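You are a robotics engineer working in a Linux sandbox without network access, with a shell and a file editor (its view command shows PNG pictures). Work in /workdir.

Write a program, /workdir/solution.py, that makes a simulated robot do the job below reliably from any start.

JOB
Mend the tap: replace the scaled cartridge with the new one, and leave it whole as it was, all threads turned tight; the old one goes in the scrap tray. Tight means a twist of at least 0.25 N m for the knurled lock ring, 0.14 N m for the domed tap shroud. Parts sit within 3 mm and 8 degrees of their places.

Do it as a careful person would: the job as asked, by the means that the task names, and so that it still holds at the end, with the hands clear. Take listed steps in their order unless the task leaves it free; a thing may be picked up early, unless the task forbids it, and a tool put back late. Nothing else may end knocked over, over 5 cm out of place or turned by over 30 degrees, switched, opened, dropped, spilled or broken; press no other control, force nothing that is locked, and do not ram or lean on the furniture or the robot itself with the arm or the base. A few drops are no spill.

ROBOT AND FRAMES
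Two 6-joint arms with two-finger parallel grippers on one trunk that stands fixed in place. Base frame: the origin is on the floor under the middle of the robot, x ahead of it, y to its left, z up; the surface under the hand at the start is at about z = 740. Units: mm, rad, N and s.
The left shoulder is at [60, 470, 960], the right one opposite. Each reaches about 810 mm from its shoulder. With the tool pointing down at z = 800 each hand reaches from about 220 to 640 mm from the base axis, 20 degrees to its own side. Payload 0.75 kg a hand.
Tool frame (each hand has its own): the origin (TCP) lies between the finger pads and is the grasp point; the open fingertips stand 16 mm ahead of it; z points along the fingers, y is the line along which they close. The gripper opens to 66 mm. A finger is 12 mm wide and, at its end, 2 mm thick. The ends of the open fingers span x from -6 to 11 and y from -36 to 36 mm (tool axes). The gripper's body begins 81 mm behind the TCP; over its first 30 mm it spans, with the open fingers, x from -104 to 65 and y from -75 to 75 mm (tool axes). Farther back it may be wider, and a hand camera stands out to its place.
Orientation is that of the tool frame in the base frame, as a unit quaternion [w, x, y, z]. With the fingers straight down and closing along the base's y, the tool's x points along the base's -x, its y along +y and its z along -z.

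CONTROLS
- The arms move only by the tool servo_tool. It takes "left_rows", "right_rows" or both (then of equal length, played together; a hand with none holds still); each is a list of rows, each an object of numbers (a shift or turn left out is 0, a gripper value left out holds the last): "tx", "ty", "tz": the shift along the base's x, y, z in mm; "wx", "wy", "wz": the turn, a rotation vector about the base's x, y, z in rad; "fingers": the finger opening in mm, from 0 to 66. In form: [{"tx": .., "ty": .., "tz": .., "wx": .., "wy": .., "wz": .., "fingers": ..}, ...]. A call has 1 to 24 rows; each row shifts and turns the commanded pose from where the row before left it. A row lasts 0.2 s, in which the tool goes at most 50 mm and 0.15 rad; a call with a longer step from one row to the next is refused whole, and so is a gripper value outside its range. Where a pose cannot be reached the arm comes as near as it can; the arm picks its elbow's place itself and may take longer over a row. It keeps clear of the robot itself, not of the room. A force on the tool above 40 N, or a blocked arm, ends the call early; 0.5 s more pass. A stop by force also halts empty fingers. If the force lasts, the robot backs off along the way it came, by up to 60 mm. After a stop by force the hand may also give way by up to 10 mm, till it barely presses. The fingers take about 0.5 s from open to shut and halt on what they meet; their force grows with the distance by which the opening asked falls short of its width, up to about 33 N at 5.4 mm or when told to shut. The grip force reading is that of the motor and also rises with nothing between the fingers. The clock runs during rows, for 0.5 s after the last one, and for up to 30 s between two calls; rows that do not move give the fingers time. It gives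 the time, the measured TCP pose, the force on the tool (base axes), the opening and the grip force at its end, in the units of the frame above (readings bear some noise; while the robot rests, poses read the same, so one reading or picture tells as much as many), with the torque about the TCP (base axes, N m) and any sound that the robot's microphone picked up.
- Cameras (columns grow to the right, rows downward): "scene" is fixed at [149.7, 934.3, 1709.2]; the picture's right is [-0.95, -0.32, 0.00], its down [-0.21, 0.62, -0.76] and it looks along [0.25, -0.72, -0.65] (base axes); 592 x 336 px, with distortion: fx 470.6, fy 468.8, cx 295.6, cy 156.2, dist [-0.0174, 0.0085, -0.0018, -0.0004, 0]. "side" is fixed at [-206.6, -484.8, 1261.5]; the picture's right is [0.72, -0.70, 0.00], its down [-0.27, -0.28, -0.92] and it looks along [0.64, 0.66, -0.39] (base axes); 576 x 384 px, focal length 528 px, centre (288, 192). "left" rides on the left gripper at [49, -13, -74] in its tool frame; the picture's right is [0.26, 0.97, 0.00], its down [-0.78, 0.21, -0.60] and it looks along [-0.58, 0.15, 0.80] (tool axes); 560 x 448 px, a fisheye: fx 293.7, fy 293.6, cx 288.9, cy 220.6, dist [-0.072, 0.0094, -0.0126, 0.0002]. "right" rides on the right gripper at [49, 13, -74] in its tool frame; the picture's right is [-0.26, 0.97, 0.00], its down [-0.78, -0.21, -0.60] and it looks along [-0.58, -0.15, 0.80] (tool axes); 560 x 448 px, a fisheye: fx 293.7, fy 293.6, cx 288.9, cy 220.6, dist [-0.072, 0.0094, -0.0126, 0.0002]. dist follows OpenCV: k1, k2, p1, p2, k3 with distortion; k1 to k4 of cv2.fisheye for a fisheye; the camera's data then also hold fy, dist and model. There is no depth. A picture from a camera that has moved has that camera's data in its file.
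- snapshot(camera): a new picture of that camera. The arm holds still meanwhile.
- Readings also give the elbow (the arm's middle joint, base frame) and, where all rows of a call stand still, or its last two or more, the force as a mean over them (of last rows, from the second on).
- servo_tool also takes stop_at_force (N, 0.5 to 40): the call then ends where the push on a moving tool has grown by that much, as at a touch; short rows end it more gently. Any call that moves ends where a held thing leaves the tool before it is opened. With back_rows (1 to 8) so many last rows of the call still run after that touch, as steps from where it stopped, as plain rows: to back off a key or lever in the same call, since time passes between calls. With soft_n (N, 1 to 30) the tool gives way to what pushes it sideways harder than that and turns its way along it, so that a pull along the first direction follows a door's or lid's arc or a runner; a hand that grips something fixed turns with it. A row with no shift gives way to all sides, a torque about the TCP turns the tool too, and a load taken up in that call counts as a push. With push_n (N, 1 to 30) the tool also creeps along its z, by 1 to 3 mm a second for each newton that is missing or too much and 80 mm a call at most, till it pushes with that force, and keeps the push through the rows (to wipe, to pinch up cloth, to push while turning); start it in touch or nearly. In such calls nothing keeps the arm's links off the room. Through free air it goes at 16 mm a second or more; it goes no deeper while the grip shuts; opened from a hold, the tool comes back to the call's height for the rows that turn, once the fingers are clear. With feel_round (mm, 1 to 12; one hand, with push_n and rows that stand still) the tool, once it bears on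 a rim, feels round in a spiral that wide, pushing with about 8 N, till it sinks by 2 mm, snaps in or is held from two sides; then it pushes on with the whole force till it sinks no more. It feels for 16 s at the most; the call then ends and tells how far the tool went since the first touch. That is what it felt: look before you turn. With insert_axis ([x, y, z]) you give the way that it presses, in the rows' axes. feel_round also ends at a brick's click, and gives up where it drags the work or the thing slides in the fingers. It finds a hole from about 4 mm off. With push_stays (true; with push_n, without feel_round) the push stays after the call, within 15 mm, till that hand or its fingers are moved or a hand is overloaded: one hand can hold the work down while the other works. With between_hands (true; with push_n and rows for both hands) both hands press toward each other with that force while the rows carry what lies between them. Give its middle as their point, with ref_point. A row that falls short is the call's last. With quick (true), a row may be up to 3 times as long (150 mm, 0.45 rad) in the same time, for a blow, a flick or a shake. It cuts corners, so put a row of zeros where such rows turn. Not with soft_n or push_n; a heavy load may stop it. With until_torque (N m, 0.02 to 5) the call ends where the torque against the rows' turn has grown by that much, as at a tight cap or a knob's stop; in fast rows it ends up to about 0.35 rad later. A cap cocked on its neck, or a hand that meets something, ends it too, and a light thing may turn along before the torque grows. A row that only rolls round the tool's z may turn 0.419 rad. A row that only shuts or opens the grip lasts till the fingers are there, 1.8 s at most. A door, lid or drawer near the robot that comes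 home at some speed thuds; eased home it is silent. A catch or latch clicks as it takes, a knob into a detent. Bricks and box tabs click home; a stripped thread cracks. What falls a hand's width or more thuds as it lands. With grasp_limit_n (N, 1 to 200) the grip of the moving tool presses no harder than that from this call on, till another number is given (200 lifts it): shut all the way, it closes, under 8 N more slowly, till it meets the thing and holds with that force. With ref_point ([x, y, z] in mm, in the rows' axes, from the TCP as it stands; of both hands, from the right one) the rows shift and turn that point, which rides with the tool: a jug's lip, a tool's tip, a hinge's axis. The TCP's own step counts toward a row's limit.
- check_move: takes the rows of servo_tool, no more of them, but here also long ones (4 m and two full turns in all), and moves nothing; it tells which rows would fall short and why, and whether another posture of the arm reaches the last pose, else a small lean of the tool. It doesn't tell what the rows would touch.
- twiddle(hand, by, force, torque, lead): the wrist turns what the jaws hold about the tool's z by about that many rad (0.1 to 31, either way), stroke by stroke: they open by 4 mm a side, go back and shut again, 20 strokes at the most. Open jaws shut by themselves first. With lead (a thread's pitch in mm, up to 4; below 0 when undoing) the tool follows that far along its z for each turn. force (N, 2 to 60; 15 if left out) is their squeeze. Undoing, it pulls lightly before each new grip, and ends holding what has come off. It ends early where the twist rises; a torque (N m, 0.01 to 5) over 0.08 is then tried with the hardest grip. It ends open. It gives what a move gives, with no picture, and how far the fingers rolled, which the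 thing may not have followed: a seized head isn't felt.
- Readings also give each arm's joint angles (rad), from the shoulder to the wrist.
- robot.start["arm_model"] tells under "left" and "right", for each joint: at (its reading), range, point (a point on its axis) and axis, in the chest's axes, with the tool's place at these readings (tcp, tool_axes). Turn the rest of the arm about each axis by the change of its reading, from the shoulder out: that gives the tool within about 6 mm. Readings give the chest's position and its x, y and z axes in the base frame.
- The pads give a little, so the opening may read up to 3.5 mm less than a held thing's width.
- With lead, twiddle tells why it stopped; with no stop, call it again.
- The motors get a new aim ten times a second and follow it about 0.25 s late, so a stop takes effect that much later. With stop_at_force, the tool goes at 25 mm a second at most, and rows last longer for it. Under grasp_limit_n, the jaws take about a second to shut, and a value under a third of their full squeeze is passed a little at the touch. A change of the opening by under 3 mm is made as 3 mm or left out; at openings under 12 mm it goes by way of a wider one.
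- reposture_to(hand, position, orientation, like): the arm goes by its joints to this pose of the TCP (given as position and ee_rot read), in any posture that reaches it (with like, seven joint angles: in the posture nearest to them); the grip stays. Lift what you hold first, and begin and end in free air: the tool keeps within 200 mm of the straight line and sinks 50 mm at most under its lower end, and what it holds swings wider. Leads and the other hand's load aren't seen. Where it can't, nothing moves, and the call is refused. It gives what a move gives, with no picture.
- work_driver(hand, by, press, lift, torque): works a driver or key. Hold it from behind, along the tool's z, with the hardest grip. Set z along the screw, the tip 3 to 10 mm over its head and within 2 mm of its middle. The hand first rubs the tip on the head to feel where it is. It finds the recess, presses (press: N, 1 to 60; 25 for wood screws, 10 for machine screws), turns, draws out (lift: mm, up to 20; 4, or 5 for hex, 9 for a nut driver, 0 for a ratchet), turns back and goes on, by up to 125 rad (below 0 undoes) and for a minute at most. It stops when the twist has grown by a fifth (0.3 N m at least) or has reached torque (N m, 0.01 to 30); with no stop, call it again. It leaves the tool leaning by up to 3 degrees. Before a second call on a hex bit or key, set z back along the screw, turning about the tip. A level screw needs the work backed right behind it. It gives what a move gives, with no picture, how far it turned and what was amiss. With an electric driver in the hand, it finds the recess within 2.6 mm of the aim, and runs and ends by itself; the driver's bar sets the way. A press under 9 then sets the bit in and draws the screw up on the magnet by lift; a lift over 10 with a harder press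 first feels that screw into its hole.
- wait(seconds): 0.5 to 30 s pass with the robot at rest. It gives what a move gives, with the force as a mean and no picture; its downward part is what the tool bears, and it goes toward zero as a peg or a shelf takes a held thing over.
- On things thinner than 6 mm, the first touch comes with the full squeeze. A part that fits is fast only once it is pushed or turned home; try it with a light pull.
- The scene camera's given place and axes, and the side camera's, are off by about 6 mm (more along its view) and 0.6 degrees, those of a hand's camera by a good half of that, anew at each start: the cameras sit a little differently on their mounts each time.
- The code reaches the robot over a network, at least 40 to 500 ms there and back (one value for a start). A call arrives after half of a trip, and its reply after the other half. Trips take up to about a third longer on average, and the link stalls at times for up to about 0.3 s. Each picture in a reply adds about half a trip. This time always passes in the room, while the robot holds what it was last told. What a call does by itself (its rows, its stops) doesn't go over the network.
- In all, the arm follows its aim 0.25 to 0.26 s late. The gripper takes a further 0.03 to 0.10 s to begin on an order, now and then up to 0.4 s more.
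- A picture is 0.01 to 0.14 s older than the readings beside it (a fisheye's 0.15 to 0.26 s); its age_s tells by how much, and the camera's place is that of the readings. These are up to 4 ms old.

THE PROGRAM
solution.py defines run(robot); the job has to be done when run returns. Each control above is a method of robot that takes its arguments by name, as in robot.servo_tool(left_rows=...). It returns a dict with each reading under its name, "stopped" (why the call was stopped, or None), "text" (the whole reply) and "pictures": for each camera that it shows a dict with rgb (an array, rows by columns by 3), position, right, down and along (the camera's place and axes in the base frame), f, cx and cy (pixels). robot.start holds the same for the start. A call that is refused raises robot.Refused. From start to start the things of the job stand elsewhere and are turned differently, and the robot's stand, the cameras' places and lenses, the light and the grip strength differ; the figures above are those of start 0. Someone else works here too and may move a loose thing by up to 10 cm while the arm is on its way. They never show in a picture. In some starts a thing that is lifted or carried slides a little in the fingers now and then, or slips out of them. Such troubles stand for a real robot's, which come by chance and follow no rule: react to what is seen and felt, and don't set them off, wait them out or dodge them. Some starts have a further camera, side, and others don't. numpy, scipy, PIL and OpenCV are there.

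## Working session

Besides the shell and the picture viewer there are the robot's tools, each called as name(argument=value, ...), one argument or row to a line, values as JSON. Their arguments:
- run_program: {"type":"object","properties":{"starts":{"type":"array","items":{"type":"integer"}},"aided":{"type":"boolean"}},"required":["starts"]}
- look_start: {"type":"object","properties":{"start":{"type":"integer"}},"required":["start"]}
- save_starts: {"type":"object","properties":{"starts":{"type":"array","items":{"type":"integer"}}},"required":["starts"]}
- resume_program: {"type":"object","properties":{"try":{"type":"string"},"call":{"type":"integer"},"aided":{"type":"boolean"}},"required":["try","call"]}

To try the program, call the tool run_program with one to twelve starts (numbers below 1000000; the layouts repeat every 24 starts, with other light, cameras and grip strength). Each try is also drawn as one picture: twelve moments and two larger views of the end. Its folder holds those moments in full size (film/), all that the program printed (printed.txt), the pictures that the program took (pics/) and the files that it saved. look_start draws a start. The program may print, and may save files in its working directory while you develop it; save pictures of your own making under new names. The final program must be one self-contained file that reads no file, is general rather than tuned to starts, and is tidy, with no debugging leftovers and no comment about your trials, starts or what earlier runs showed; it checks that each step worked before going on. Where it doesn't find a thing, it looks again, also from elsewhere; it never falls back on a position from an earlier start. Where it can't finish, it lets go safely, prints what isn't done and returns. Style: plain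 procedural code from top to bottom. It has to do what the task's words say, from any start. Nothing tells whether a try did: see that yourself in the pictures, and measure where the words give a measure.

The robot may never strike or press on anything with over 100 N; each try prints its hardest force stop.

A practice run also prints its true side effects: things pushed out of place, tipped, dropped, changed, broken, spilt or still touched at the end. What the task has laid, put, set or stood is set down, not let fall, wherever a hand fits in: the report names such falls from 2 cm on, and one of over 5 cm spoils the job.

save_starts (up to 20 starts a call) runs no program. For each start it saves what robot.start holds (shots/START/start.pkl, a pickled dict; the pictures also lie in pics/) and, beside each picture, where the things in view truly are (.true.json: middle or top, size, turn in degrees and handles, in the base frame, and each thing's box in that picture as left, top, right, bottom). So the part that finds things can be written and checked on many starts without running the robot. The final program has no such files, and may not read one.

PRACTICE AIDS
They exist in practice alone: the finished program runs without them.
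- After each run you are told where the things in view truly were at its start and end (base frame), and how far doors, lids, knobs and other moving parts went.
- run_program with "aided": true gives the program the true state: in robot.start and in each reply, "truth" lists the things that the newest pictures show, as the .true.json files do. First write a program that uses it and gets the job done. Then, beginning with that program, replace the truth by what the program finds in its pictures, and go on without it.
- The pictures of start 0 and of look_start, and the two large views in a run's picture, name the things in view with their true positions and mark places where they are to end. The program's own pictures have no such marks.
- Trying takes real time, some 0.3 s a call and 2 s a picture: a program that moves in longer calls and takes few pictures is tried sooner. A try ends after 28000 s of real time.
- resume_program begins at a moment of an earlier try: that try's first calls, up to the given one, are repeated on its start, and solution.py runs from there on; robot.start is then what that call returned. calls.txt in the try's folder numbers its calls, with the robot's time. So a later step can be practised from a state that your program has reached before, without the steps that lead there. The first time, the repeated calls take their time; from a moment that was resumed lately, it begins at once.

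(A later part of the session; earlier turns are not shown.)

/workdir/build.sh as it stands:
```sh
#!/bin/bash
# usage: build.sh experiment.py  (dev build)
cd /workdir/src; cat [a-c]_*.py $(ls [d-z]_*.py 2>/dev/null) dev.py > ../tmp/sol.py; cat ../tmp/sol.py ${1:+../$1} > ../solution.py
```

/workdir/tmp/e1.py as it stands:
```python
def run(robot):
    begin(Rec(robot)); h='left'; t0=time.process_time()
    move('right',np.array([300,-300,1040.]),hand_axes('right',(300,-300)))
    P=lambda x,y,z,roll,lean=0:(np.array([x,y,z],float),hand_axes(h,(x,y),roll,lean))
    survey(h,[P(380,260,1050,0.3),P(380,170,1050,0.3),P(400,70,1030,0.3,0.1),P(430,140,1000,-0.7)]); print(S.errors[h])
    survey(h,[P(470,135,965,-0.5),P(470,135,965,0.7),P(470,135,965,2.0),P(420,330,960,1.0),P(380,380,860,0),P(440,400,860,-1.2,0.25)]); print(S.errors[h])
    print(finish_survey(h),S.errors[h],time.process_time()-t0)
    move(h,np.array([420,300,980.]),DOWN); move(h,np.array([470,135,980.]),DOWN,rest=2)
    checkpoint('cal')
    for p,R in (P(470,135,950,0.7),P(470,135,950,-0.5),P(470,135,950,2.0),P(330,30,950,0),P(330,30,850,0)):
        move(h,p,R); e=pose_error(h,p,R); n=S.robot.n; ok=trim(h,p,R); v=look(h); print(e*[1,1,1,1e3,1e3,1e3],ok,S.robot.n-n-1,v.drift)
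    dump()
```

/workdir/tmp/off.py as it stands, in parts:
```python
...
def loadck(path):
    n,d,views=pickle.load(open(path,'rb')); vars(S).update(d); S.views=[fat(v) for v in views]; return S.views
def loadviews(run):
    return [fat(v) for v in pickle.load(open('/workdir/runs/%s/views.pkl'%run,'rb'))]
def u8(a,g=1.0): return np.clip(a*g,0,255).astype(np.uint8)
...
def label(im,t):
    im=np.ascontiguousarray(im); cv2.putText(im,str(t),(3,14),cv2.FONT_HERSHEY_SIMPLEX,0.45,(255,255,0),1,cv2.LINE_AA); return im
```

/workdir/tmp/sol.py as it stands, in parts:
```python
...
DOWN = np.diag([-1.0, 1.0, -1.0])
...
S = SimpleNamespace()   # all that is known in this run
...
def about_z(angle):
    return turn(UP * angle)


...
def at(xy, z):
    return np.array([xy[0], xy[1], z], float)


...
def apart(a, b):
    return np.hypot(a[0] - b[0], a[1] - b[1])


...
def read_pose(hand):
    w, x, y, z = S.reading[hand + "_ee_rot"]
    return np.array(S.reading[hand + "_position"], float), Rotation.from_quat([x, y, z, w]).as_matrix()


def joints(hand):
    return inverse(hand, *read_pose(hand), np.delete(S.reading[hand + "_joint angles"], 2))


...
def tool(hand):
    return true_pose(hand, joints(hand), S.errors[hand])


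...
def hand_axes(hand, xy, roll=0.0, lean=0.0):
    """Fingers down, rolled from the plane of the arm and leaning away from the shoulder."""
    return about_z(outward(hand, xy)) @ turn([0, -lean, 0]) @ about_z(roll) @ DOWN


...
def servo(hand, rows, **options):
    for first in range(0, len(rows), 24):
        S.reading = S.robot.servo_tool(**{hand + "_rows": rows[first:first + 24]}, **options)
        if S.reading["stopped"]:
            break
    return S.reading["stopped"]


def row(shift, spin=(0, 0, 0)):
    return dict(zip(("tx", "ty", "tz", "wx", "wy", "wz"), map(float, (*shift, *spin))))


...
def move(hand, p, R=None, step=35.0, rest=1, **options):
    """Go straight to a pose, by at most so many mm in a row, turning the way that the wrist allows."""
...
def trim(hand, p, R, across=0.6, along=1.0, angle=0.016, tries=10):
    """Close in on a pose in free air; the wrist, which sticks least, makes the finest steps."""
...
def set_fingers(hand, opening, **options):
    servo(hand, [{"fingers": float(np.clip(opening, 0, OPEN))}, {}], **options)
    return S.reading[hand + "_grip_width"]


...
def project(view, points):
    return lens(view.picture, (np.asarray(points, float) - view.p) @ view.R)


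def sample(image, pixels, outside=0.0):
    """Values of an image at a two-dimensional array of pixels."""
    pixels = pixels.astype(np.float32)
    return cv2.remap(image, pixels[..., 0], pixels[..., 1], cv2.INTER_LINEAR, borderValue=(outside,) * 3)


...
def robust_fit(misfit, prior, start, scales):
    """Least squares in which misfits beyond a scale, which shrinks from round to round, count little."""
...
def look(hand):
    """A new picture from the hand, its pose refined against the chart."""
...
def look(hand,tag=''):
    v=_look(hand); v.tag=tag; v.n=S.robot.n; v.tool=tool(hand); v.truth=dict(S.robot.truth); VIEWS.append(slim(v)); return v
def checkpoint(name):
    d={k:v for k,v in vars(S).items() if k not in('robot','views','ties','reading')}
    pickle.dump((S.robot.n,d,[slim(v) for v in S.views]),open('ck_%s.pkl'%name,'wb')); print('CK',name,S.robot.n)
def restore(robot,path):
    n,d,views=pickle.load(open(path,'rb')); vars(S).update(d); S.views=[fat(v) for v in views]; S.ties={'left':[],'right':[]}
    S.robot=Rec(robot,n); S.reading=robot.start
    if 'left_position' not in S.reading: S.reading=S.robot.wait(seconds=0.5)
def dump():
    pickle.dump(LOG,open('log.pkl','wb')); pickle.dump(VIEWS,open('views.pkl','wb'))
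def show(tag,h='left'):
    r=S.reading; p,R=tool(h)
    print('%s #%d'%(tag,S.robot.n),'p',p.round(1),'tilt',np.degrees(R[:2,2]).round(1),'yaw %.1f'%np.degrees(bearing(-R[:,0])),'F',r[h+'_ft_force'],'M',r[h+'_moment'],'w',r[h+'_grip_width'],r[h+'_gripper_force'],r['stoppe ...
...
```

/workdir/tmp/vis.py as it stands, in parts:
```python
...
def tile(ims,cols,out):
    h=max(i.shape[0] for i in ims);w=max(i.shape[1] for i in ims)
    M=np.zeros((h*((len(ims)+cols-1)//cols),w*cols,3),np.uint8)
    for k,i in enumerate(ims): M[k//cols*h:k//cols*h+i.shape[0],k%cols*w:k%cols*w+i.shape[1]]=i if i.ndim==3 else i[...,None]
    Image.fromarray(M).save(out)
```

View /workdir/tmp/a.png

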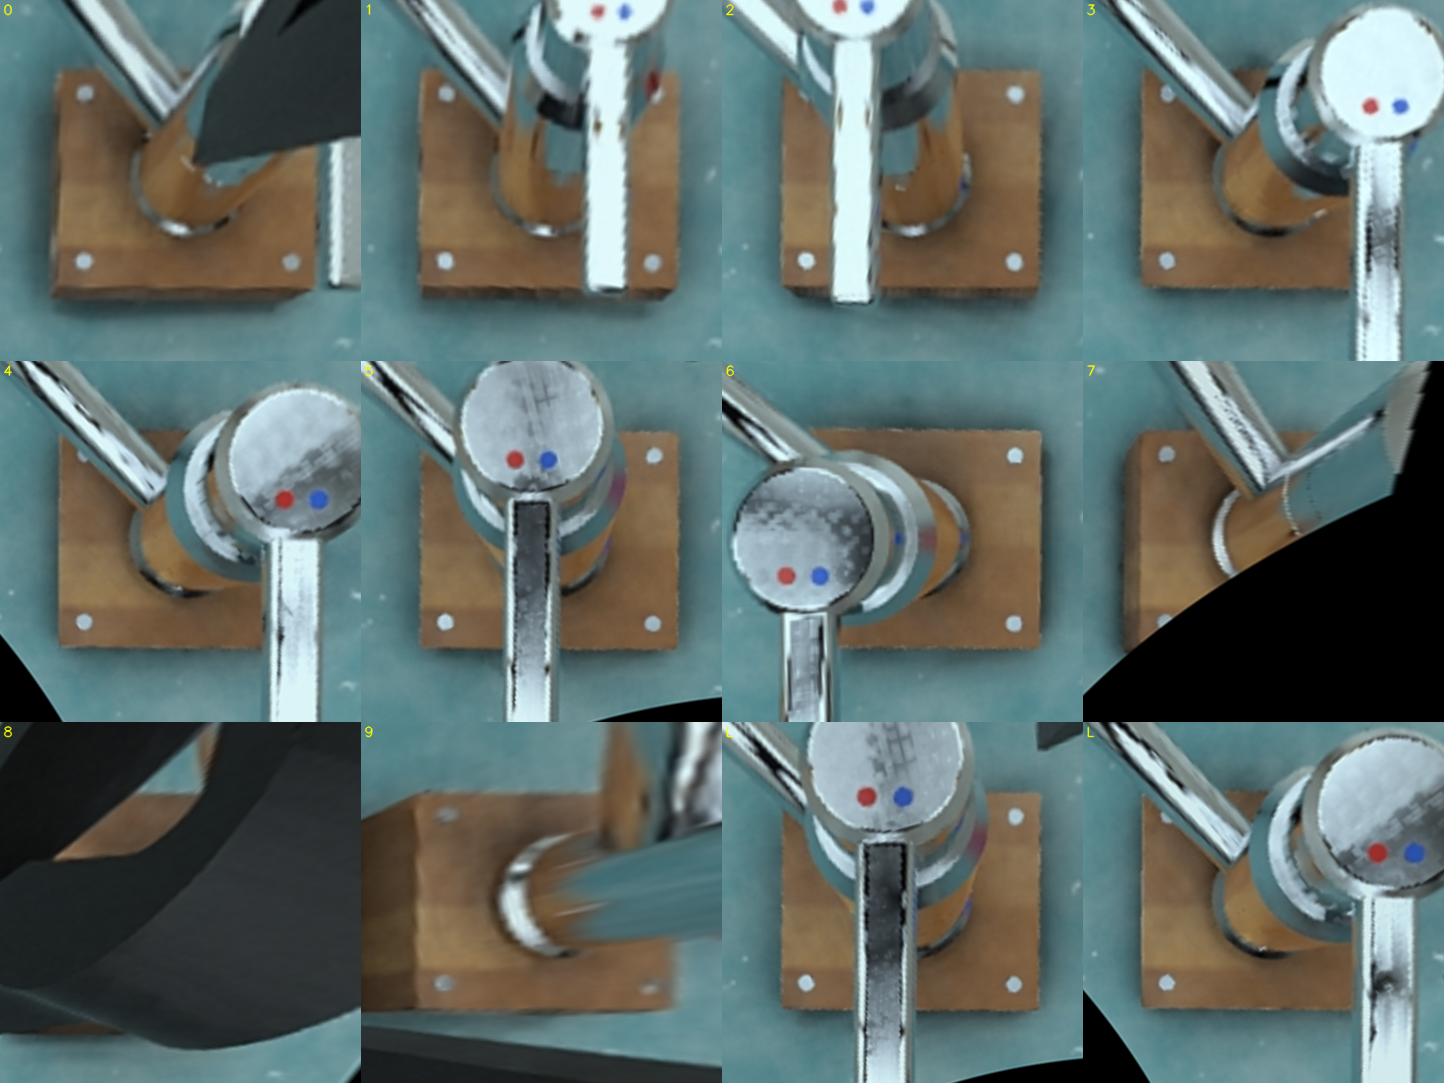

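```bash
cd /workdir && cat > src/c_see.py <<'EOF'
# ---------------------------------------------------------------- finding things
BLOCK_TOP = 768.5
SCREWS = np.array([[42, 52, 0], [42, -52, 0], [-42, 52, 0], [-42, -52, 0]])


def plan(view, centre, z, half, grain):
    """The view as seen from above on a level plane, with x along the rows and y along the columns."""
    steps = np.arange(-half, half + grain / 2, grain)
    points = np.stack(np.broadcast_arrays(centre[0] + steps[:, None], centre[1] + steps, z), -1)
    return sample(view.rgb, project(view, points))


def peak(score, centre, grain):
    """Where a plan's score is highest, finer than its grain, and how high."""
    i, j = np.clip(np.unravel_index(score.argmax(), score.shape), 1, np.array(score.shape) - 2)
    fine = [np.clip((s[2] - s[0]) / (2 * (2 * s[1] - s[0] - s[2]) + 1e-9), -1, 1) for s in (score[i - 1:i + 2, j], score[i, j - 1:j + 2])]
    return np.asarray(centre[:2]) + (np.array([i, j]) + fine - (np.array(score.shape) - 1) / 2) * grain, score[i, j]


def ring_mean(image, inner, outer, grain):
    """For each cell of a plan the mean over a ring round it."""
    steps = np.arange(-int(outer / grain) - 1, int(outer / grain) + 2) * grain
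    radius = np.hypot(steps[:, None], steps)
    kernel = np.clip(np.minimum(radius - inner if inner else outer, outer - radius) / grain + 0.5, 0, 1)
    return cv2.filter2D(image.astype(np.float32), -1, kernel / kernel.sum(), borderType=cv2.BORDER_CONSTANT)


def shifted(image, offset, grain):
    """A plan in which each cell holds what lies at this offset from it."""
    matrix = np.float32([[1, 0, -offset[1] / grain], [0, 1, -offset[0] / grain]])
    return cv2.warpAffine(image, matrix, image.shape[::-1])


def ramp(value, low, high):
    return np.clip((value - low) / (high - low), 0, 1)


def wooden(rgb):
    r, g, b = np.moveaxis(np.log(rgb + 8), -1, 0)
    return ramp(r - b, 0.2, 0.5) * ramp(g - b, 0.05, 0.2) * ramp(r - g, 0.05, 0.15)


def find_block(views):
    """Roughly where the tap's wooden block stands."""
    centre = (440, 100)
    wood = np.mean([wooden(plan(view, centre, BLOCK_TOP, 280, 3)) for view in views], 0)
    return peak(ring_mean(wood, 25, 66, 3), centre, 3)


def find_tap(views, near):
    """The tap's axis and turn, from the four screws of its block."""
    def screw_marks(view, centre, half, grain):
        rgb = plan(view, centre, BLOCK_TOP, half, grain)
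        pale = ring_mean(rgb[..., 2], 0, 3.5, grain) - ring_mean(rgb[..., 2], 4.5, 7, grain)
        return np.clip(pale / 80, 0, 1) * ramp(ring_mean(wooden(rgb), 5.5, 8, grain), 0.6, 0.9)

    marks = sum(screw_marks(view, near, 110, 1) for view in views)
    tries = [(*peak(sum(np.sqrt(shifted(marks, about_z(yaw) @ screw, 1)) for screw in SCREWS), near, 1), yaw)
             for yaw in np.arange(-np.pi / 2, np.pi / 2, 0.03)]
    axis, _, yaw = max(tries, key=lambda found: found[1])
    seen, model = [], []
    for screw in SCREWS:
        expected = axis + (about_z(yaw) @ screw)[:2]
        for view in views:
            place, score = peak(screw_marks(view, expected, 13, 0.25), expected, 0.25)
            if score > 0.5 and apart(place, expected) < 3:
                seen.append(place)
                model.append(screw)
    if len({tuple(screw) for screw in model}) < 3:
        return None
    fit = robust_fit(lambda x: (x[:2] + (model @ about_z(x[2] / 1000).T)[:, :2] - seen).ravel(), lambda x: 0 * x,
                     [*axis, yaw * 1000], (1, 0.5, 0.3))
    return fit[:2], fit[2] / 1000


EOF
./build.sh tmp/e1.py; cat > tmp/t1.py <<'EOF'
from off import *
for s in (2,11):
    V=loadck('/workdir/runs/007_start%d/ck_cal.pkl'%s)
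    t=time.time(); near,sc=find_block(V[:4]); print(near,sc); print(find_tap(V,near),time.time()-t)
    for v in V[3:7]: print(find_tap([v],near))
EOF
cd tmp && python3 t1.py
```

```text
[464.72 131.28] 0.48043206
(array([471.  , 130.62]), np.float64(-0.012078851106336917)) 0.32588720321655273
None
None
None
None
[473.6  141.81] 0.4556338
(array([480.64, 142.88]), np.float64(0.012568328583084008)) 0.3035295009613037
None
None
None
None
```

```bash
cd /workdir && cat > tmp/e2.py <<'EOF'
def run(robot):
    restore(robot,'/workdir/runs/007_start2/ck_cal.pkl'); h='left'
    S.axis,S.yaw=find_tap(S.views,find_block(S.views[:4])[0]); A=S.axis; print(A,S.yaw)
    R=about_z(S.yaw)@DOWN
    move(h,at(A,940),R); trim(h,at(A,940),R); show('above'); look(h,'above')
    move(h,at(A,909),R,step=10); trim(h,at(A,909),R); show('at'); look(h,'at')
    set_fingers(h,0); show('grip'); servo(h,[{},{}]); look(h,'grip')
    for k in range(8):
        servo(h,[row((0,0,3))]*2+[{},{}]); show('pull'); 
        if k%2: look(h,'pull')
    print(S.robot.truth)
    move(h,at(A,970),R); servo(h,[{},{}]); look(h,'up'); show('up')
    S.robot.snapshot(camera='scene'); S.robot.snapshot(camera='side')
    checkpoint('lever'); dump()
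EOF
./build.sh tmp/e2.py
```

```text
(no output)
```

resume_program(
  try="007_start2",
  call=23,
  aided=true,
)

```text
start 2: the program ran to its end; ended at 72 s after 31 calls; force stops 0; side effects: tap lever is still touched; picture: runs/008_start2/film.png
truly, at the start (base frame, mm): new cartridge middle [477.0, -20.0, 779.0], turned 154.0 degrees; domed tap shroud middle [470.0, 135.0, 864.0], turned -90.0 degrees; tap lever middle [434.0, 135.0, 902.0], turned -90.0 degrees; scrap tray top [475.0, -140.0, 744.0], turned -90.0 degrees; scrap tray middle [475.0, -140.0, 751.0], turned -90.0 degrees; tap leaflet middle [710.0, 14.0, 873.0], turned -104.0 degrees
truly, at the end (base frame, mm): new cartridge middle [477.0, -20.0, 779.0], turned 154.0 degrees; hot limit ring middle [470.0, 135.0, 876.0], turned -90.0 degrees; domed tap shroud middle [470.0, 135.0, 864.0], turned -90.0 degrees; tap lever middle [437.0, 132.0, 971.0], turned -91.0 degrees; scaled cartridge middle [469.0, 135.0, 865.0], turned -90.0 degrees; scrap tray top [475.0, -140.0, 744.0], turned -90.0 degrees; tap leaflet middle [710.0, 14.0, 873.0], turned -104.0 degrees; scrap tray middle [475.0, -140.0, 751.0], turned -90.0 degrees
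[471.   130.62] -0.012078851106336917
above #28 p [470.7 131.1 939.3] tilt [-0.1 -0.1] yaw -0.7 F [-5.9, 5.5, -3.0] M [-0.03, -0.08, 0.03] w 66.1 0.1  
at #33 p [471.1 130.3 909.9] tilt [-0.3  0.1] yaw -0.6 F [2.1, -1.7, 2.0] M [0.04, 0.09, -0.11] w 66.1 0.1  
grip #35 p [471.  130.7 909.8] tilt [-0.3  0.1] yaw -0.6 F [7.6, -5.8, 7.3] M [-0.09, 0.32, 0.0] w 38.1 33.3  
pull #38 p [470.8 130.7 909.9] tilt [-0.3  0.1] yaw -0.6 F [4.3, -3.2, -2.1] M [-0.38, -0.11, -0.02] w 38.1 33.5  
pull #39 p [470.6 131.  913.1] tilt [-0.5  0.4] yaw -0.6 F [-5.1, 3.1, -5.4] M [-0.2, -0.16, 0.01] w 38.1 32.2  heard: pop
pull #41 p [470.4 131.1 914.1] tilt [-0.5  0.5] yaw -0.6 F [-1.8, 1.4, -9.7] M [-0.23, -0.2, -0.06] w 38.1 32.7  
pull #42 p [470.4 131.1 919.4] tilt [-0.6  0.6] yaw -0.6 F [-1.2, 1.6, -9.3] M [-0.26, -0.23, -0.05] w 38.1 33.1  
pull #44 p [469.4 132.2 929.4] tilt [-1.2  1.1] yaw -0.7 F [-7.2, 4.5, -4.4] M [-0.01, -0.14, 0.07] w 38.1 33.1  
pull #45 p [469.6 132.1 935.1] tilt [-1.3  1.2] yaw -0.6 F [-6.7, 4.9, -3.8] M [-0.02, -0.17, 0.08] w 38.1 33.0  
pull #47 p [469.5 132.3 940.1] tilt [-1.4  1.2] yaw -0.6 F [-5.0, 3.3, -5.6] M [-0.04, -0.16, 0.1] w 38.1 33.1  
pull #48 p [469.9 132.1 946.9] tilt [-1.3  1.2] yaw -0.6 F [-5.4, 4.8, -5.5] M [-0.03, -0.15, 0.09] w 38.1 32.7  
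{'new cartridge': {'name': 'new cartridge', 'centre': [477.0, -20.0, 779.0], 'size': [35.0, 38.0, 78.0], 'yaw': 154.0, 'tilt': 0, 'foot_top_z': [740.0, 818.0]}, 'domed tap shroud': {'name': 'domed tap shroud', 'centre': [470.0, 135.0, 864.0], 'size': [52.0, 52.0, 47.0], 'yaw': -90.0, 'tilt': 0, 'foot_top_z': [840.0, 887.0]}, 'tap lever': {'name': 'tap lever', 'centre': [433.0, 136.0, 939.0], 'size': [40.0, 112.0, 25.0], 'yaw': -90.0, 'tilt': 1, 'foot_top_z': [926.0, 953.0]}, 'tap leaflet': {'name': 'tap leaflet', 'centre': [710.0, 14.0, 873.0], 'size': [420.0, 193.0, 265.0], 'yaw': -104.0, 'tilt': 0, 'foot_top_z': [740.0, 1005.0]}, 'scrap tray': {'name': 'scrap tray', 'centre': [475.0, -140.0, 751.0], 'size': [130.0, 110.0, 22.0], 'yaw': -90.0, 'tilt': 0, 'foot_top_z': [740.0, 762.0]}, 'scaled cartridge': {'name': 'scaled cartridge', 'centre': [469.0, 135.0, 865.0], 'size': [35.0, 38.0, 78.0], 'yaw': -90.0, 'tilt': 0, 'foot_top_z': [826.0, 904.0]}}
up #52 p [473.8 128.  980.2] tilt [ 0.8 -0.8] yaw -1.2 F [5.6, -5.9, -2.1] M [0.17, -0.01, 0.14] w 38.1 33.1  
CK lever 54
```

```bash
cd /workdir && cat > tmp/pv.py <<'EOF'
from off import *
import sys
run=sys.argv[1]; V=loadviews(run); sel=sys.argv[2] if len(sys.argv)>2 else ':'
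idx=list(range(len(V))); idx=eval('idx[%s]'%sel) if ':' in sel else eval('[%s]'%sel)
crop=eval(sys.argv[3]) if len(sys.argv)>3 else (0,0,560,448); sc=float(sys.argv[4]) if len(sys.argv)>4 else 1; cols=int(sys.argv[5]) if len(sys.argv)>5 else 3
tile([label(cv2.resize(u8(V[i].rgb[crop[1]:crop[3],crop[0]:crop[2]]),None,fx=sc,fy=sc,interpolation=cv2.INTER_CUBIC),'%d %s #%d'%(i,V[i].tag,V[i].n)) for i in idx],cols,'/workdir/tmp/a.png')
print(len(V),[ (i,v.tag) for i,v in enumerate(V)])
EOF
cd tmp && python3 pv.py 008_start2 0,1,2,4,6,7; ls ../runs/008_start2/pics
```

```text
8 [(0, 'above'), (1, 'at'), (2, 'grip'), (3, 'pull'), (4, 'pull'), (5, 'pull'), (6, 'pull'), (7, 'up')]
037_left.json
037_left.png
043_left.json
043_left.png
046_left.json
046_left.png
050_left.json
050_left.png
053_left.json
053_left.png
057_left.json
057_left.png
060_left.json
060_left.png
064_left.json
064_left.png
065_scene.json
065_scene.png
066_side.json
066_side.png
```

View /workdir/tmp/a.png

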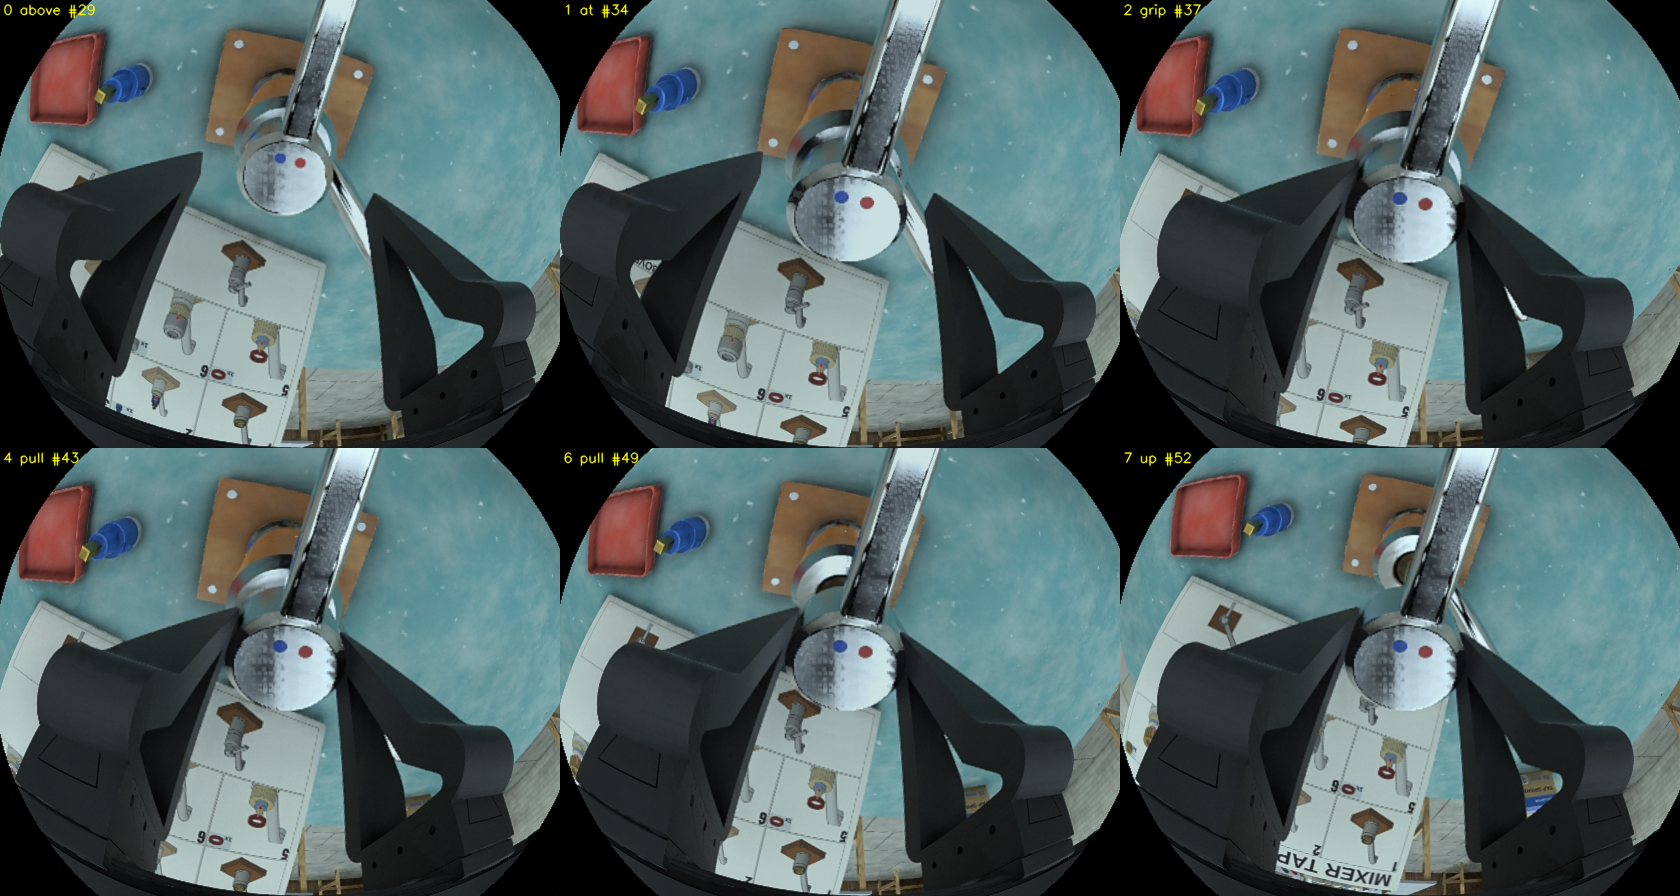

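```bash
cd /workdir && cut -c1-150 runs/008_start2/calls.txt | sed -n '18,60p'
```

```text
18 27.4 s servo_tool
19 27.4 s snapshot
20 31.4 s servo_tool
21 31.5 s snapshot
22 42.3 s servo_tool
23 44.5 s servo_tool
24 46.3 s servo_tool
25 47.2 s servo_tool
26 48.2 s servo_tool
27 49.1 s servo_tool
28 50.1 s servo_tool
29 50.2 s snapshot
30 52.1 s servo_tool
31 53.1 s servo_tool
32 54.0 s servo_tool
33 55.0 s servo_tool
34 55.1 s snapshot
35 56.9 s servo_tool
36 57.8 s servo_tool
37 57.9 s snapshot
38 59.5 s servo_tool
39 60.8 s servo_tool
40 60.9 s snapshot
41 62.4 s servo_tool
42 63.8 s servo_tool
43 63.8 s snapshot
44 65.3 s servo_tool
45 66.7 s servo_tool
46 66.8 s snapshot
47 68.3 s servo_tool
48 69.7 s servo_tool
49 69.7 s snapshot
50 70.9 s servo_tool
51 71.9 s servo_tool
52 72.0 s snapshot
53 72.2 s snapshot
54 72.3 s snapshot
```

```bash
cd /workdir && cat >> src/dev.py <<'EOF'
def tr(*names):
    for t in S.robot.truth.values():
        if any(n in t['name'] for n in names): print('   T',t['name'],t['centre'],t['size'],'yaw',t['yaw'],'tilt',t['tilt'],t['foot_top_z'])
def twid(h,**k):
    S.reading=S.robot.twiddle(hand=h,**k); S.slack[h]=np.zeros(6); show('twiddle %s'%k,h)
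def go(h,p,R,**k):
    move(h,p,R,**k); return trim(h,p,R)
def rest(h,n=2): servo(h,[{}]*n)
EOF
cat > tmp/e3.py <<'EOF'
def run(robot):
    restore(robot,'/workdir/runs/008_start2/ck_lever.pkl'); h='left'; A=S.axis
    R=about_z(S.yaw)@DOWN
    P=(440,440)
    move(h,at(P,960),R); go(h,at(P,775),R); show('over'); look(h,'over')
    move(h,at(P,759),R,step=4); show('down'); rest(h); look(h,'down'); tr('lever')
    set_fingers(h,66); rest(h,4); look(h,'open'); tr('lever')
    move(h,at(P,830),R); rest(h); look(h,'left'); tr('lever')
    move(h,at(P,960),R); move(h,at(A,950),R); rest(h); look(h,'shroud')
    R=hand_axes(h,A,0.7)
    go(h,at(A,900),R); look(h,'shroud'); go(h,at(A,872),R,step=10); look(h,'shroud'); show('at')
    checkpoint('shroud0')
    for k in range(6):
        twid(h,by=-3.14,lead=-1.5,force=25,torque=1.0); look(h,'tw'); tr('shroud')
        if S.reading['left_grip_width']<53: break
    dump()
EOF
./build.sh tmp/e3.py
```

```text
(no output)
```

resume_program(
  try="008_start2",
  call=54,
  aided=true,
)

```text
start 2: the program ran to its end; ended at 389 s after 48 calls; force stops 0; side effects: old tap is still touched; picture: runs/009_start2/film.png
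truly, at the start (base frame, mm): new cartridge middle [477.0, -20.0, 779.0], turned 154.0 degrees; domed tap shroud middle [470.0, 135.0, 864.0], turned -90.0 degrees; tap lever middle [434.0, 135.0, 902.0], turned -90.0 degrees; scrap tray top [475.0, -140.0, 744.0], turned -90.0 degrees; scrap tray middle [475.0, -140.0, 751.0], turned -90.0 degrees; tap leaflet middle [710.0, 14.0, 873.0], turned -104.0 degrees
truly, at the end (base frame, mm): new cartridge middle [477.0, -20.0, 779.0], turned 154.0 degrees; domed tap shroud middle [470.0, 135.0, 864.0], turned 20.0 degrees; tap lever middle [406.0, 444.0, 752.0], turned -90.0 degrees; scaled cartridge middle [469.0, 135.0, 865.0], turned -90.0 degrees; scrap tray top [475.0, -140.0, 744.0], turned -90.0 degrees; tap leaflet middle [710.0, 14.0, 873.0], turned -104.0 degrees; scrap tray middle [475.0, -140.0, 751.0], turned -90.0 degrees
over #62 p [439.5 440.1 775.4] tilt [ 0.4 -0.1] yaw -0.9 F [-4.9, -1.1, -2.1] M [-0.03, -0.13, 0.16] w 38.1 33.0  
down #64 p [444.  440.1 760.8] tilt [ 0.8 -0.1] yaw -0.8 F [-6.9, 1.0, 1.6] M [0.03, 0.12, 0.01] w 38.1 32.8  
   T tap lever [405.0, 444.0, 752.0] [40.0, 112.0, 25.0] yaw -90.0 tilt 1 [738.0, 766.0]
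   T tap lever [406.0, 444.0, 752.0] [40.0, 112.0, 25.0] yaw -90.0 tilt 0 [740.0, 765.0]
   T tap lever [406.0, 444.0, 752.0] [40.0, 112.0, 25.0] yaw -90.0 tilt 0 [740.0, 765.0]
at #92 p [471.1 130.5 872.3] tilt [ 0.5 -0.1] yaw 0.5 F [2.0, -1.9, 0.2] M [-0.11, -0.03, -0.1] w 66.1 0.0  
CK shroud0 92
twiddle {'by': -3.14, 'lead': -1.5, 'force': 25, 'torque': 1.0} #93 p [472.8 129.8 842.9] tilt [-1.2  0.6] yaw 138.0 F [0.7, 0.2, -0.1] M [0.03, 0.14, 0.0] w 66.1 0.0  fingers rolled: -1.972 | strokes: 5
   T domed tap shroud [470.0, 135.0, 864.0] [52.0, 52.0, 47.0] yaw 20.0 tilt 0 [840.0, 887.0]
twiddle {'by': -3.14, 'lead': -1.5, 'force': 25, 'torque': 1.0} #95 p [473.7 127.9 836.5] tilt [-1.3 -0.7] yaw 128.0 F [8.5, -7.1, 6.0] M [0.08, 0.2, -0.39] w 53.5 23.0 the arm has no room for the strokes fingers rolled: -0.052 | strokes: 3 | stopped: the arm has no room for the strokes
   T domed tap shroud [470.0, 135.0, 864.0] [52.0, 52.0, 47.0] yaw 20.0 tilt 0 [840.0, 887.0]
twiddle {'by': -3.14, 'lead': -1.5, 'force': 25, 'torque': 1.0} #97 p [473.8 127.7 840.1] tilt [-0.8 -1. ] yaw 118.6 F [-7.0, 6.0, 0.0] M [-0.03, -0.83, -0.27] w 53.2 22.9 the arm has no room for the strokes fingers rolled: -0.052 | strokes: 3 | stopped: the arm has no room for the strokes
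   T domed tap shroud [470.0, 135.0, 864.0] [52.0, 52.0, 47.0] yaw 20.0 tilt 0 [840.0, 887.0]
twiddle {'by': -3.14, 'lead': -1.5, 'force': 25, 'torque': 1.0} #99 p [476.6 127.1 830.7] tilt [-3.1 -0.6] yaw 139.5 F [-5.8, 4.2, 2.6] M [0.12, -0.41, -0.09] w 53.2 22.9 the arm has no room for the strokes fingers rolled: -0.052 | strokes: 3 | stopped: the arm has no room for the strokes
   T domed tap shroud [470.0, 135.0, 864.0] [52.0, 52.0, 47.0] yaw 20.0 tilt 0 [840.0, 887.0]
twiddle {'by': -3.14, 'lead': -1.5, 'force': 25, 'torque': 1.0} #101 p [477.5 126.4 832.1] tilt [-4.5 -0.2] yaw 139.7 F [-11.3, 8.9, 0.2] M [0.29, -0.5, -0.06] w 52.9 22.5 the arm has no room for the strokes fingers rolled: -0.052 | strokes: 3 | stopped: the arm has no room for the strokes
   T domed tap shroud [470.0, 135.0, 864.0] [52.0, 52.0, 47.0] yaw 20.0 tilt 0 [840.0, 887.0]
```

```bash
cd /workdir && cat >> src/dev.py <<'EOF'
def spin(h,angle,step=0.41,rest=1,**k):
    # CCW from above positive, pure roll of the commanded tool
    z=-read_pose(h)[1][:,2]; n=int(abs(angle)/step)+1
    return servo(h,[row((0,0,0),z*angle/n)]*n+[{}]*rest,**k)
EOF
cat > tmp/e4.py <<'EOF'
def run(robot):
    restore(robot,'/workdir/runs/009_start2/ck_shroud0.pkl'); h='left'; A=S.axis
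    R=hand_axes(h,A,-2.4)
    go(h,at(A,872),R); show('at'); print(joints(h))
    for k in range(4):
        set_fingers(h,0); show('grip')
        for j in range(4):
            try: spin(h,1.2)
            except robot.Refused as e: print('refused',e); spin(h,1.2,0.14)
            show('spin'); look(h,'spin'); tr('shroud')
        z0=tool(h)[0][2]
        servo(h,[row((0,0,12)),{},{}]); show('pull'); look(h,'pull'); tr('shroud')
        if tool(h)[0][2]>z0+3: break
        servo(h,[row((0,0,-12)),{},{}]); show('back')
        set_fingers(h,66); show('open')
        spin(h,-4.8,0.14); show('ret'); trim(h,at(A,872+1.5*k),R); show('trim')
    checkpoint('shroud1')
    dump()
EOF
./build.sh tmp/e4.py
```

```text
(no output)
```

resume_program(
  try="009_start2",
  call=92,
  aided=true,
)

```text
start 2: the program ran to its end; ended at 206 s after 77 calls; force stops 0; side effects: tap shroud is still touched; picture: runs/010_start2/film.png
truly, at the start (base frame, mm): new cartridge middle [477.0, -20.0, 779.0], turned 154.0 degrees; domed tap shroud middle [470.0, 135.0, 864.0], turned -90.0 degrees; tap lever middle [434.0, 135.0, 902.0], turned -90.0 degrees; scrap tray top [475.0, -140.0, 744.0], turned -90.0 degrees; scrap tray middle [475.0, -140.0, 751.0], turned -90.0 degrees; tap leaflet middle [710.0, 14.0, 873.0], turned -104.0 degrees
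truly, at the end (base frame, mm): new cartridge middle [477.0, -20.0, 779.0], turned 154.0 degrees; hot limit ring middle [470.0, 135.0, 876.0], turned -90.0 degrees; domed tap shroud middle [469.0, 135.0, 871.0], turned -80.0 degrees; tap lever middle [406.0, 444.0, 752.0], turned -90.0 degrees; scaled cartridge middle [469.0, 135.0, 865.0], turned -90.0 degrees; scrap tray top [475.0, -140.0, 744.0], turned -90.0 degrees; tap leaflet middle [710.0, 14.0, 873.0], turned -104.0 degrees; scrap tray middle [475.0, -140.0, 751.0], turned -90.0 degrees
166.0 tilt 0 [842.0, 889.0]
spin #141 p [470.8 130.5 873.3] tilt [-0.7  2.9] yaw -39.6 F [-10.9, 9.7, -0.1] M [-0.63, 0.54, -0.14] w 51.5 32.2  
   T domed tap shroud [470.0, 135.0, 865.0] [52.0, 52.0, 47.0] yaw -127.0 tilt 0 [842.0, 889.0]
spin #143 p [471.2 129.6 873. ] tilt [-1.   4.8] yaw 28.9 F [-12.0, 11.4, 1.1] M [-1.01, -0.39, -0.15] w 52.1 32.7  
   T domed tap shroud [470.0, 135.0, 866.0] [52.0, 52.0, 47.0] yaw -59.0 tilt 0 [842.0, 889.0]
spin #145 p [471.4 129.5 874.1] tilt [-1.2  6.5] yaw 97.6 F [-6.1, 6.6, -0.6] M [-0.16, 0.49, -0.19] w 51.5 31.4  
   T domed tap shroud [470.0, 135.0, 866.0] [52.0, 52.0, 47.0] yaw 9.0 tilt 0 [842.0, 889.0]
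pull #147 p [471.2 129.4 874.3] tilt [-1.4  6.8] yaw 97.7 F [-10.6, 9.3, -11.2] M [-0.3, -0.49, -0.11] w 51.5 31.0  
   T domed tap shroud [470.0, 135.0, 866.0] [52.0, 52.0, 47.0] yaw 9.0 tilt 0 [842.0, 889.0]
back #149 p [471.4 129.4 874.2] tilt [-1.3  6.9] yaw 97.7 F [6.5, -5.5, 5.4] M [0.13, 0.57, -0.13] w 51.5 31.0  
open #150 p [471.  130.1 869.6] tilt [-1.3  6.7] yaw 97.6 F [8.8, -7.9, 0.7] M [0.05, 0.13, -0.05] w 66.1 0.0  
ret #152 p [473.4 131.4 863.3] tilt [-2.1  9.4] yaw -176.5 F [14.3, -12.3, -1.4] M [0.1, 0.06, 0.11] w 66.1 0.1  
trim #158 p [470.7 130.2 875.4] tilt [-0.2  0.4] yaw -177.2 F [3.6, -4.9, 2.1] M [0.02, 0.1, 0.11] w 66.1 0.0  
grip #159 p [470.8 130.6 875.2] tilt [-0.1  0.4] yaw -177.2 F [8.4, -7.2, 5.4] M [0.35, 0.05, 0.08] w 52.1 32.9  
spin #160 p [471.  130.3 875.5] tilt [0.4 1. ] yaw -109.3 F [-5.6, 5.2, -0.2] M [-0.17, 0.01, -0.15] w 51.8 32.5  
   T domed tap shroud [470.0, 135.0, 866.0] [52.0, 52.0, 47.0] yaw 76.0 tilt 0 [843.0, 890.0]
spin #162 p [470.8 130.4 875.6] tilt [0.  1.5] yaw -40.1 F [-1.4, 2.1, 0.5] M [-0.51, 0.69, -0.1] w 51.5 31.7  
   T domed tap shroud [470.0, 135.0, 866.0] [52.0, 52.0, 47.0] yaw 143.0 tilt 0 [843.0, 890.0]
spin #164 p [471.2 130.  875.4] tilt [-0.4  2.4] yaw 28.6 F [-8.1, 7.8, -0.1] M [-0.89, -0.28, -0.13] w 51.8 32.0  
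   T domed tap shroud [470.0, 135.0, 866.0] [52.0, 52.0, 47.0] yaw -148.0 tilt 0 [843.0, 890.0]
spin #166 p [471.1 130.6 876.2] tilt [-0.4  3.1] yaw 97.1 F [-4.6, 4.9, 0.2] M [-0.15, -0.21, -0.15] w 51.5 31.0  
   T domed tap shroud [470.0, 135.0, 867.0] [52.0, 52.0, 47.0] yaw -80.0 tilt 0 [843.0, 890.0]
pull #168 p [471.  130.2 880.7] tilt [-0.8  3.3] yaw 97.2 F [-4.9, 4.4, -5.4] M [-0.25, -0.31, -0.08] w 51.5 31.3  
   T domed tap shroud [469.0, 135.0, 871.0] [52.0, 52.0, 47.0] yaw -80.0 tilt 0 [848.0, 895.0]
CK shroud1 169
```

```bash
cd /workdir && head -42 runs/010_start2/printed.txt | cut -c1-200
```

```text
at #97 p [470.6 130.7 871.3] tilt [0.1 0.5] yaw -177.0 F [2.5, -1.7, 0.4] M [-0.01, 0.14, -0.11] w 66.1 0.0  
[ 0.7   0.72  1.11 -0.04  1.33 -2.43]
grip #98 p [470.6 130.4 871.3] tilt [0.2 0.5] yaw -176.9 F [-2.4, 0.4, 0.1] M [-0.16, 0.0, 0.01] w 51.8 33.0  
spin #99 p [471.1 129.7 872. ] tilt [0.3 1.9] yaw -108.5 F [-7.0, 5.6, -0.1] M [-0.23, 0.12, -0.17] w 51.5 32.9  
   T domed tap shroud [470.0, 135.0, 864.0] [52.0, 52.0, 47.0] yaw -21.0 tilt 0 [840.0, 887.0]
spin #101 p [471.9 129.7 872.8] tilt [-0.2  2.7] yaw -39.6 F [-8.8, 6.8, 0.4] M [-0.81, 0.16, -0.14] w 51.5 32.8  
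   T domed tap shroud [470.0, 135.0, 864.0] [52.0, 52.0, 47.0] yaw 48.0 tilt 0 [840.0, 888.0]
spin #103 p [472.1 130.6 873.8] tilt [-0.8  3.9] yaw 29.2 F [-11.5, 9.9, -3.1] M [-0.91, -0.56, -0.19] w 51.8 33.5  
   T domed tap shroud [470.0, 135.0, 864.0] [52.0, 52.0, 47.0] yaw 118.0 tilt 0 [841.0, 888.0]
spin #105 p [471.2 130.8 873.4] tilt [-1.4  5.3] yaw 97.6 F [-9.9, 9.1, -1.9] M [-0.26, 0.21, -0.2] w 51.5 31.9  
   T domed tap shroud [470.0, 135.0, 864.0] [52.0, 52.0, 47.0] yaw -172.0 tilt 0 [841.0, 888.0]
pull #107 p [471.1 130.7 873.5] tilt [-1.7  5.6] yaw 97.8 F [-7.2, 6.1, -12.6] M [-0.38, -0.39, -0.17] w 51.5 32.0  
   T domed tap shroud [470.0, 135.0, 864.0] [52.0, 52.0, 47.0] yaw -172.0 tilt 0 [841.0, 888.0]
back #109 p [471.4 130.8 873.3] tilt [-1.6  5.5] yaw 97.8 F [10.1, -9.2, 5.3] M [0.04, 0.53, -0.08] w 51.5 31.6  
open #110 p [472.1 130.9 873.6] tilt [-1.4  5.8] yaw 98.0 F [2.8, -2.8, 1.1] M [-0.01, 0.16, -0.11] w 66.1 0.1  
ret #112 p [472.5 134.5 862.9] tilt [-2.2  8.3] yaw -176.2 F [13.9, -11.6, -2.5] M [0.11, 0.01, 0.08] w 66.1 0.0  
trim #118 p [471.  130.5 871.6] tilt [0.  0.1] yaw -177.2 F [4.5, -5.7, 0.6] M [0.08, 0.04, -0.1] w 66.1 0.0  
grip #119 p [471.  131.  871.5] tilt [0.1 0.1] yaw -177.2 F [-1.1, -0.3, 0.0] M [-0.04, -0.11, -0.17] w 51.5 33.5  
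spin #120 p [471.  130.4 871.7] tilt [0.3 1.1] yaw -108.3 F [-9.3, 8.1, -0.4] M [-0.45, -0.53, -0.2] w 51.5 32.7  
   T domed tap shroud [470.0, 135.0, 865.0] [52.0, 52.0, 47.0] yaw -106.0 tilt 0 [841.0, 888.0]
spin #122 p [471.2 130.4 871.9] tilt [-0.1  1.8] yaw -39.3 F [-8.6, 7.4, 0.0] M [-0.8, 0.33, -0.15] w 51.5 33.6  
   T domed tap shroud [470.0, 135.0, 865.0] [52.0, 52.0, 47.0] yaw -37.0 tilt 0 [841.0, 888.0]
spin #124 p [471.7 130.  872.6] tilt [-0.6  3. ] yaw 29.4 F [-5.5, 4.6, 0.9] M [-0.86, -0.24, -0.12] w 51.8 32.5  
   T domed tap shroud [470.0, 135.0, 865.0] [52.0, 52.0, 47.0] yaw 31.0 tilt 0 [841.0, 888.0]
spin #126 p [471.5 130.  872.9] tilt [-0.9  3.9] yaw 97.6 F [-6.9, 6.9, 0.2] M [-0.37, 0.16, -0.14] w 51.5 32.7  
   T domed tap shroud [470.0, 135.0, 865.0] [52.0, 52.0, 47.0] yaw 99.0 tilt 0 [842.0, 889.0]
pull #128 p [471.3 130.  872.9] tilt [-1.3  4.7] yaw 97.7 F [-9.0, 8.2, -10.2] M [-0.27, -0.6, -0.11] w 51.5 32.3  
   T domed tap shroud [470.0, 135.0, 865.0] [52.0, 52.0, 47.0] yaw 99.0 tilt 0 [842.0, 889.0]
back #130 p [471.5 130.  872.8] tilt [-1.1  4.6] yaw 97.8 F [7.1, -7.3, 5.7] M [0.13, 0.54, -0.11] w 51.5 32.4  
open #131 p [472.2 130.4 871.2] tilt [-0.9  4.7] yaw 98.0 F [4.7, -2.9, 1.4] M [0.02, 0.15, -0.09] w 66.1 0.1  
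ret #133 p [473.2 133.4 863.1] tilt [-1.4  6.8] yaw -176.4 F [8.6, -7.0, -1.4] M [-0.05, 0.04, 0.11] w 66.1 0.2  
trim #137 p [471.5 130.7 873.7] tilt [-0.2 -0.2] yaw -177.3 F [-9.6, 8.4, 0.0] M [0.0, -0.12, -0.08] w 66.1 0.1  
grip #138 p [471.5 131.1 873.8] tilt [-0.3 -0.2] yaw -177.2 F [-10.6, 7.9, 0.5] M [0.13, -0.21, -0.1] w 51.8 33.0  
spin #139 p [471.4 131.3 873.5] tilt [-0.3  1.4] yaw -108.4 F [-6.0, 4.2, 1.6] M [-0.02, 0.25, -0.13] w 51.5 32.3  
   T domed tap shroud [470.0, 135.0, 865.0] [52.0, 52.0, 47.0] yaw 166.0 tilt 0 [842.0, 889.0]
spin #141 p [470.8 130.5 873.3] tilt [-0.7  2.9] yaw -39.6 F [-10.9, 9.7, -0.1] M [-0.63, 0.54, -0.14] w 51.5 32.2  
   T domed tap shroud [470.0, 135.0, 865.0] [52.0, 52.0, 47.0] yaw -127.0 tilt 0 [842.0, 889.0]
spin #143 p [471.2 129.6 873. ] tilt [-1.   4.8] yaw 28.9 F [-12.0, 11.4, 1.1] M [-1.01, -0.39, -0.15] w 52.1 32.7  
   T domed tap shroud [470.0, 135.0, 866.0] [52.0, 52.0, 47.0] yaw -59.0 tilt 0 [842.0, 889.0]
spin #145 p [471.4 129.5 874.1] tilt [-1.2  6.5] yaw 97.6 F [-6.1, 6.6, -0.6] M [-0.16, 0.49, -0.19] w 51.5 31.4  
   T domed tap shroud [470.0, 135.0, 866.0] [52.0, 52.0, 47.0] yaw 9.0 tilt 0 [842.0, 889.0]
pull #147 p [471.2 129.4 874.3] tilt [-1.4  6.8] yaw 97.7 F [-10.6, 9.3, -11.2] M [-0.3, -0.49, -0.11] w 51.5 31.0  
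```

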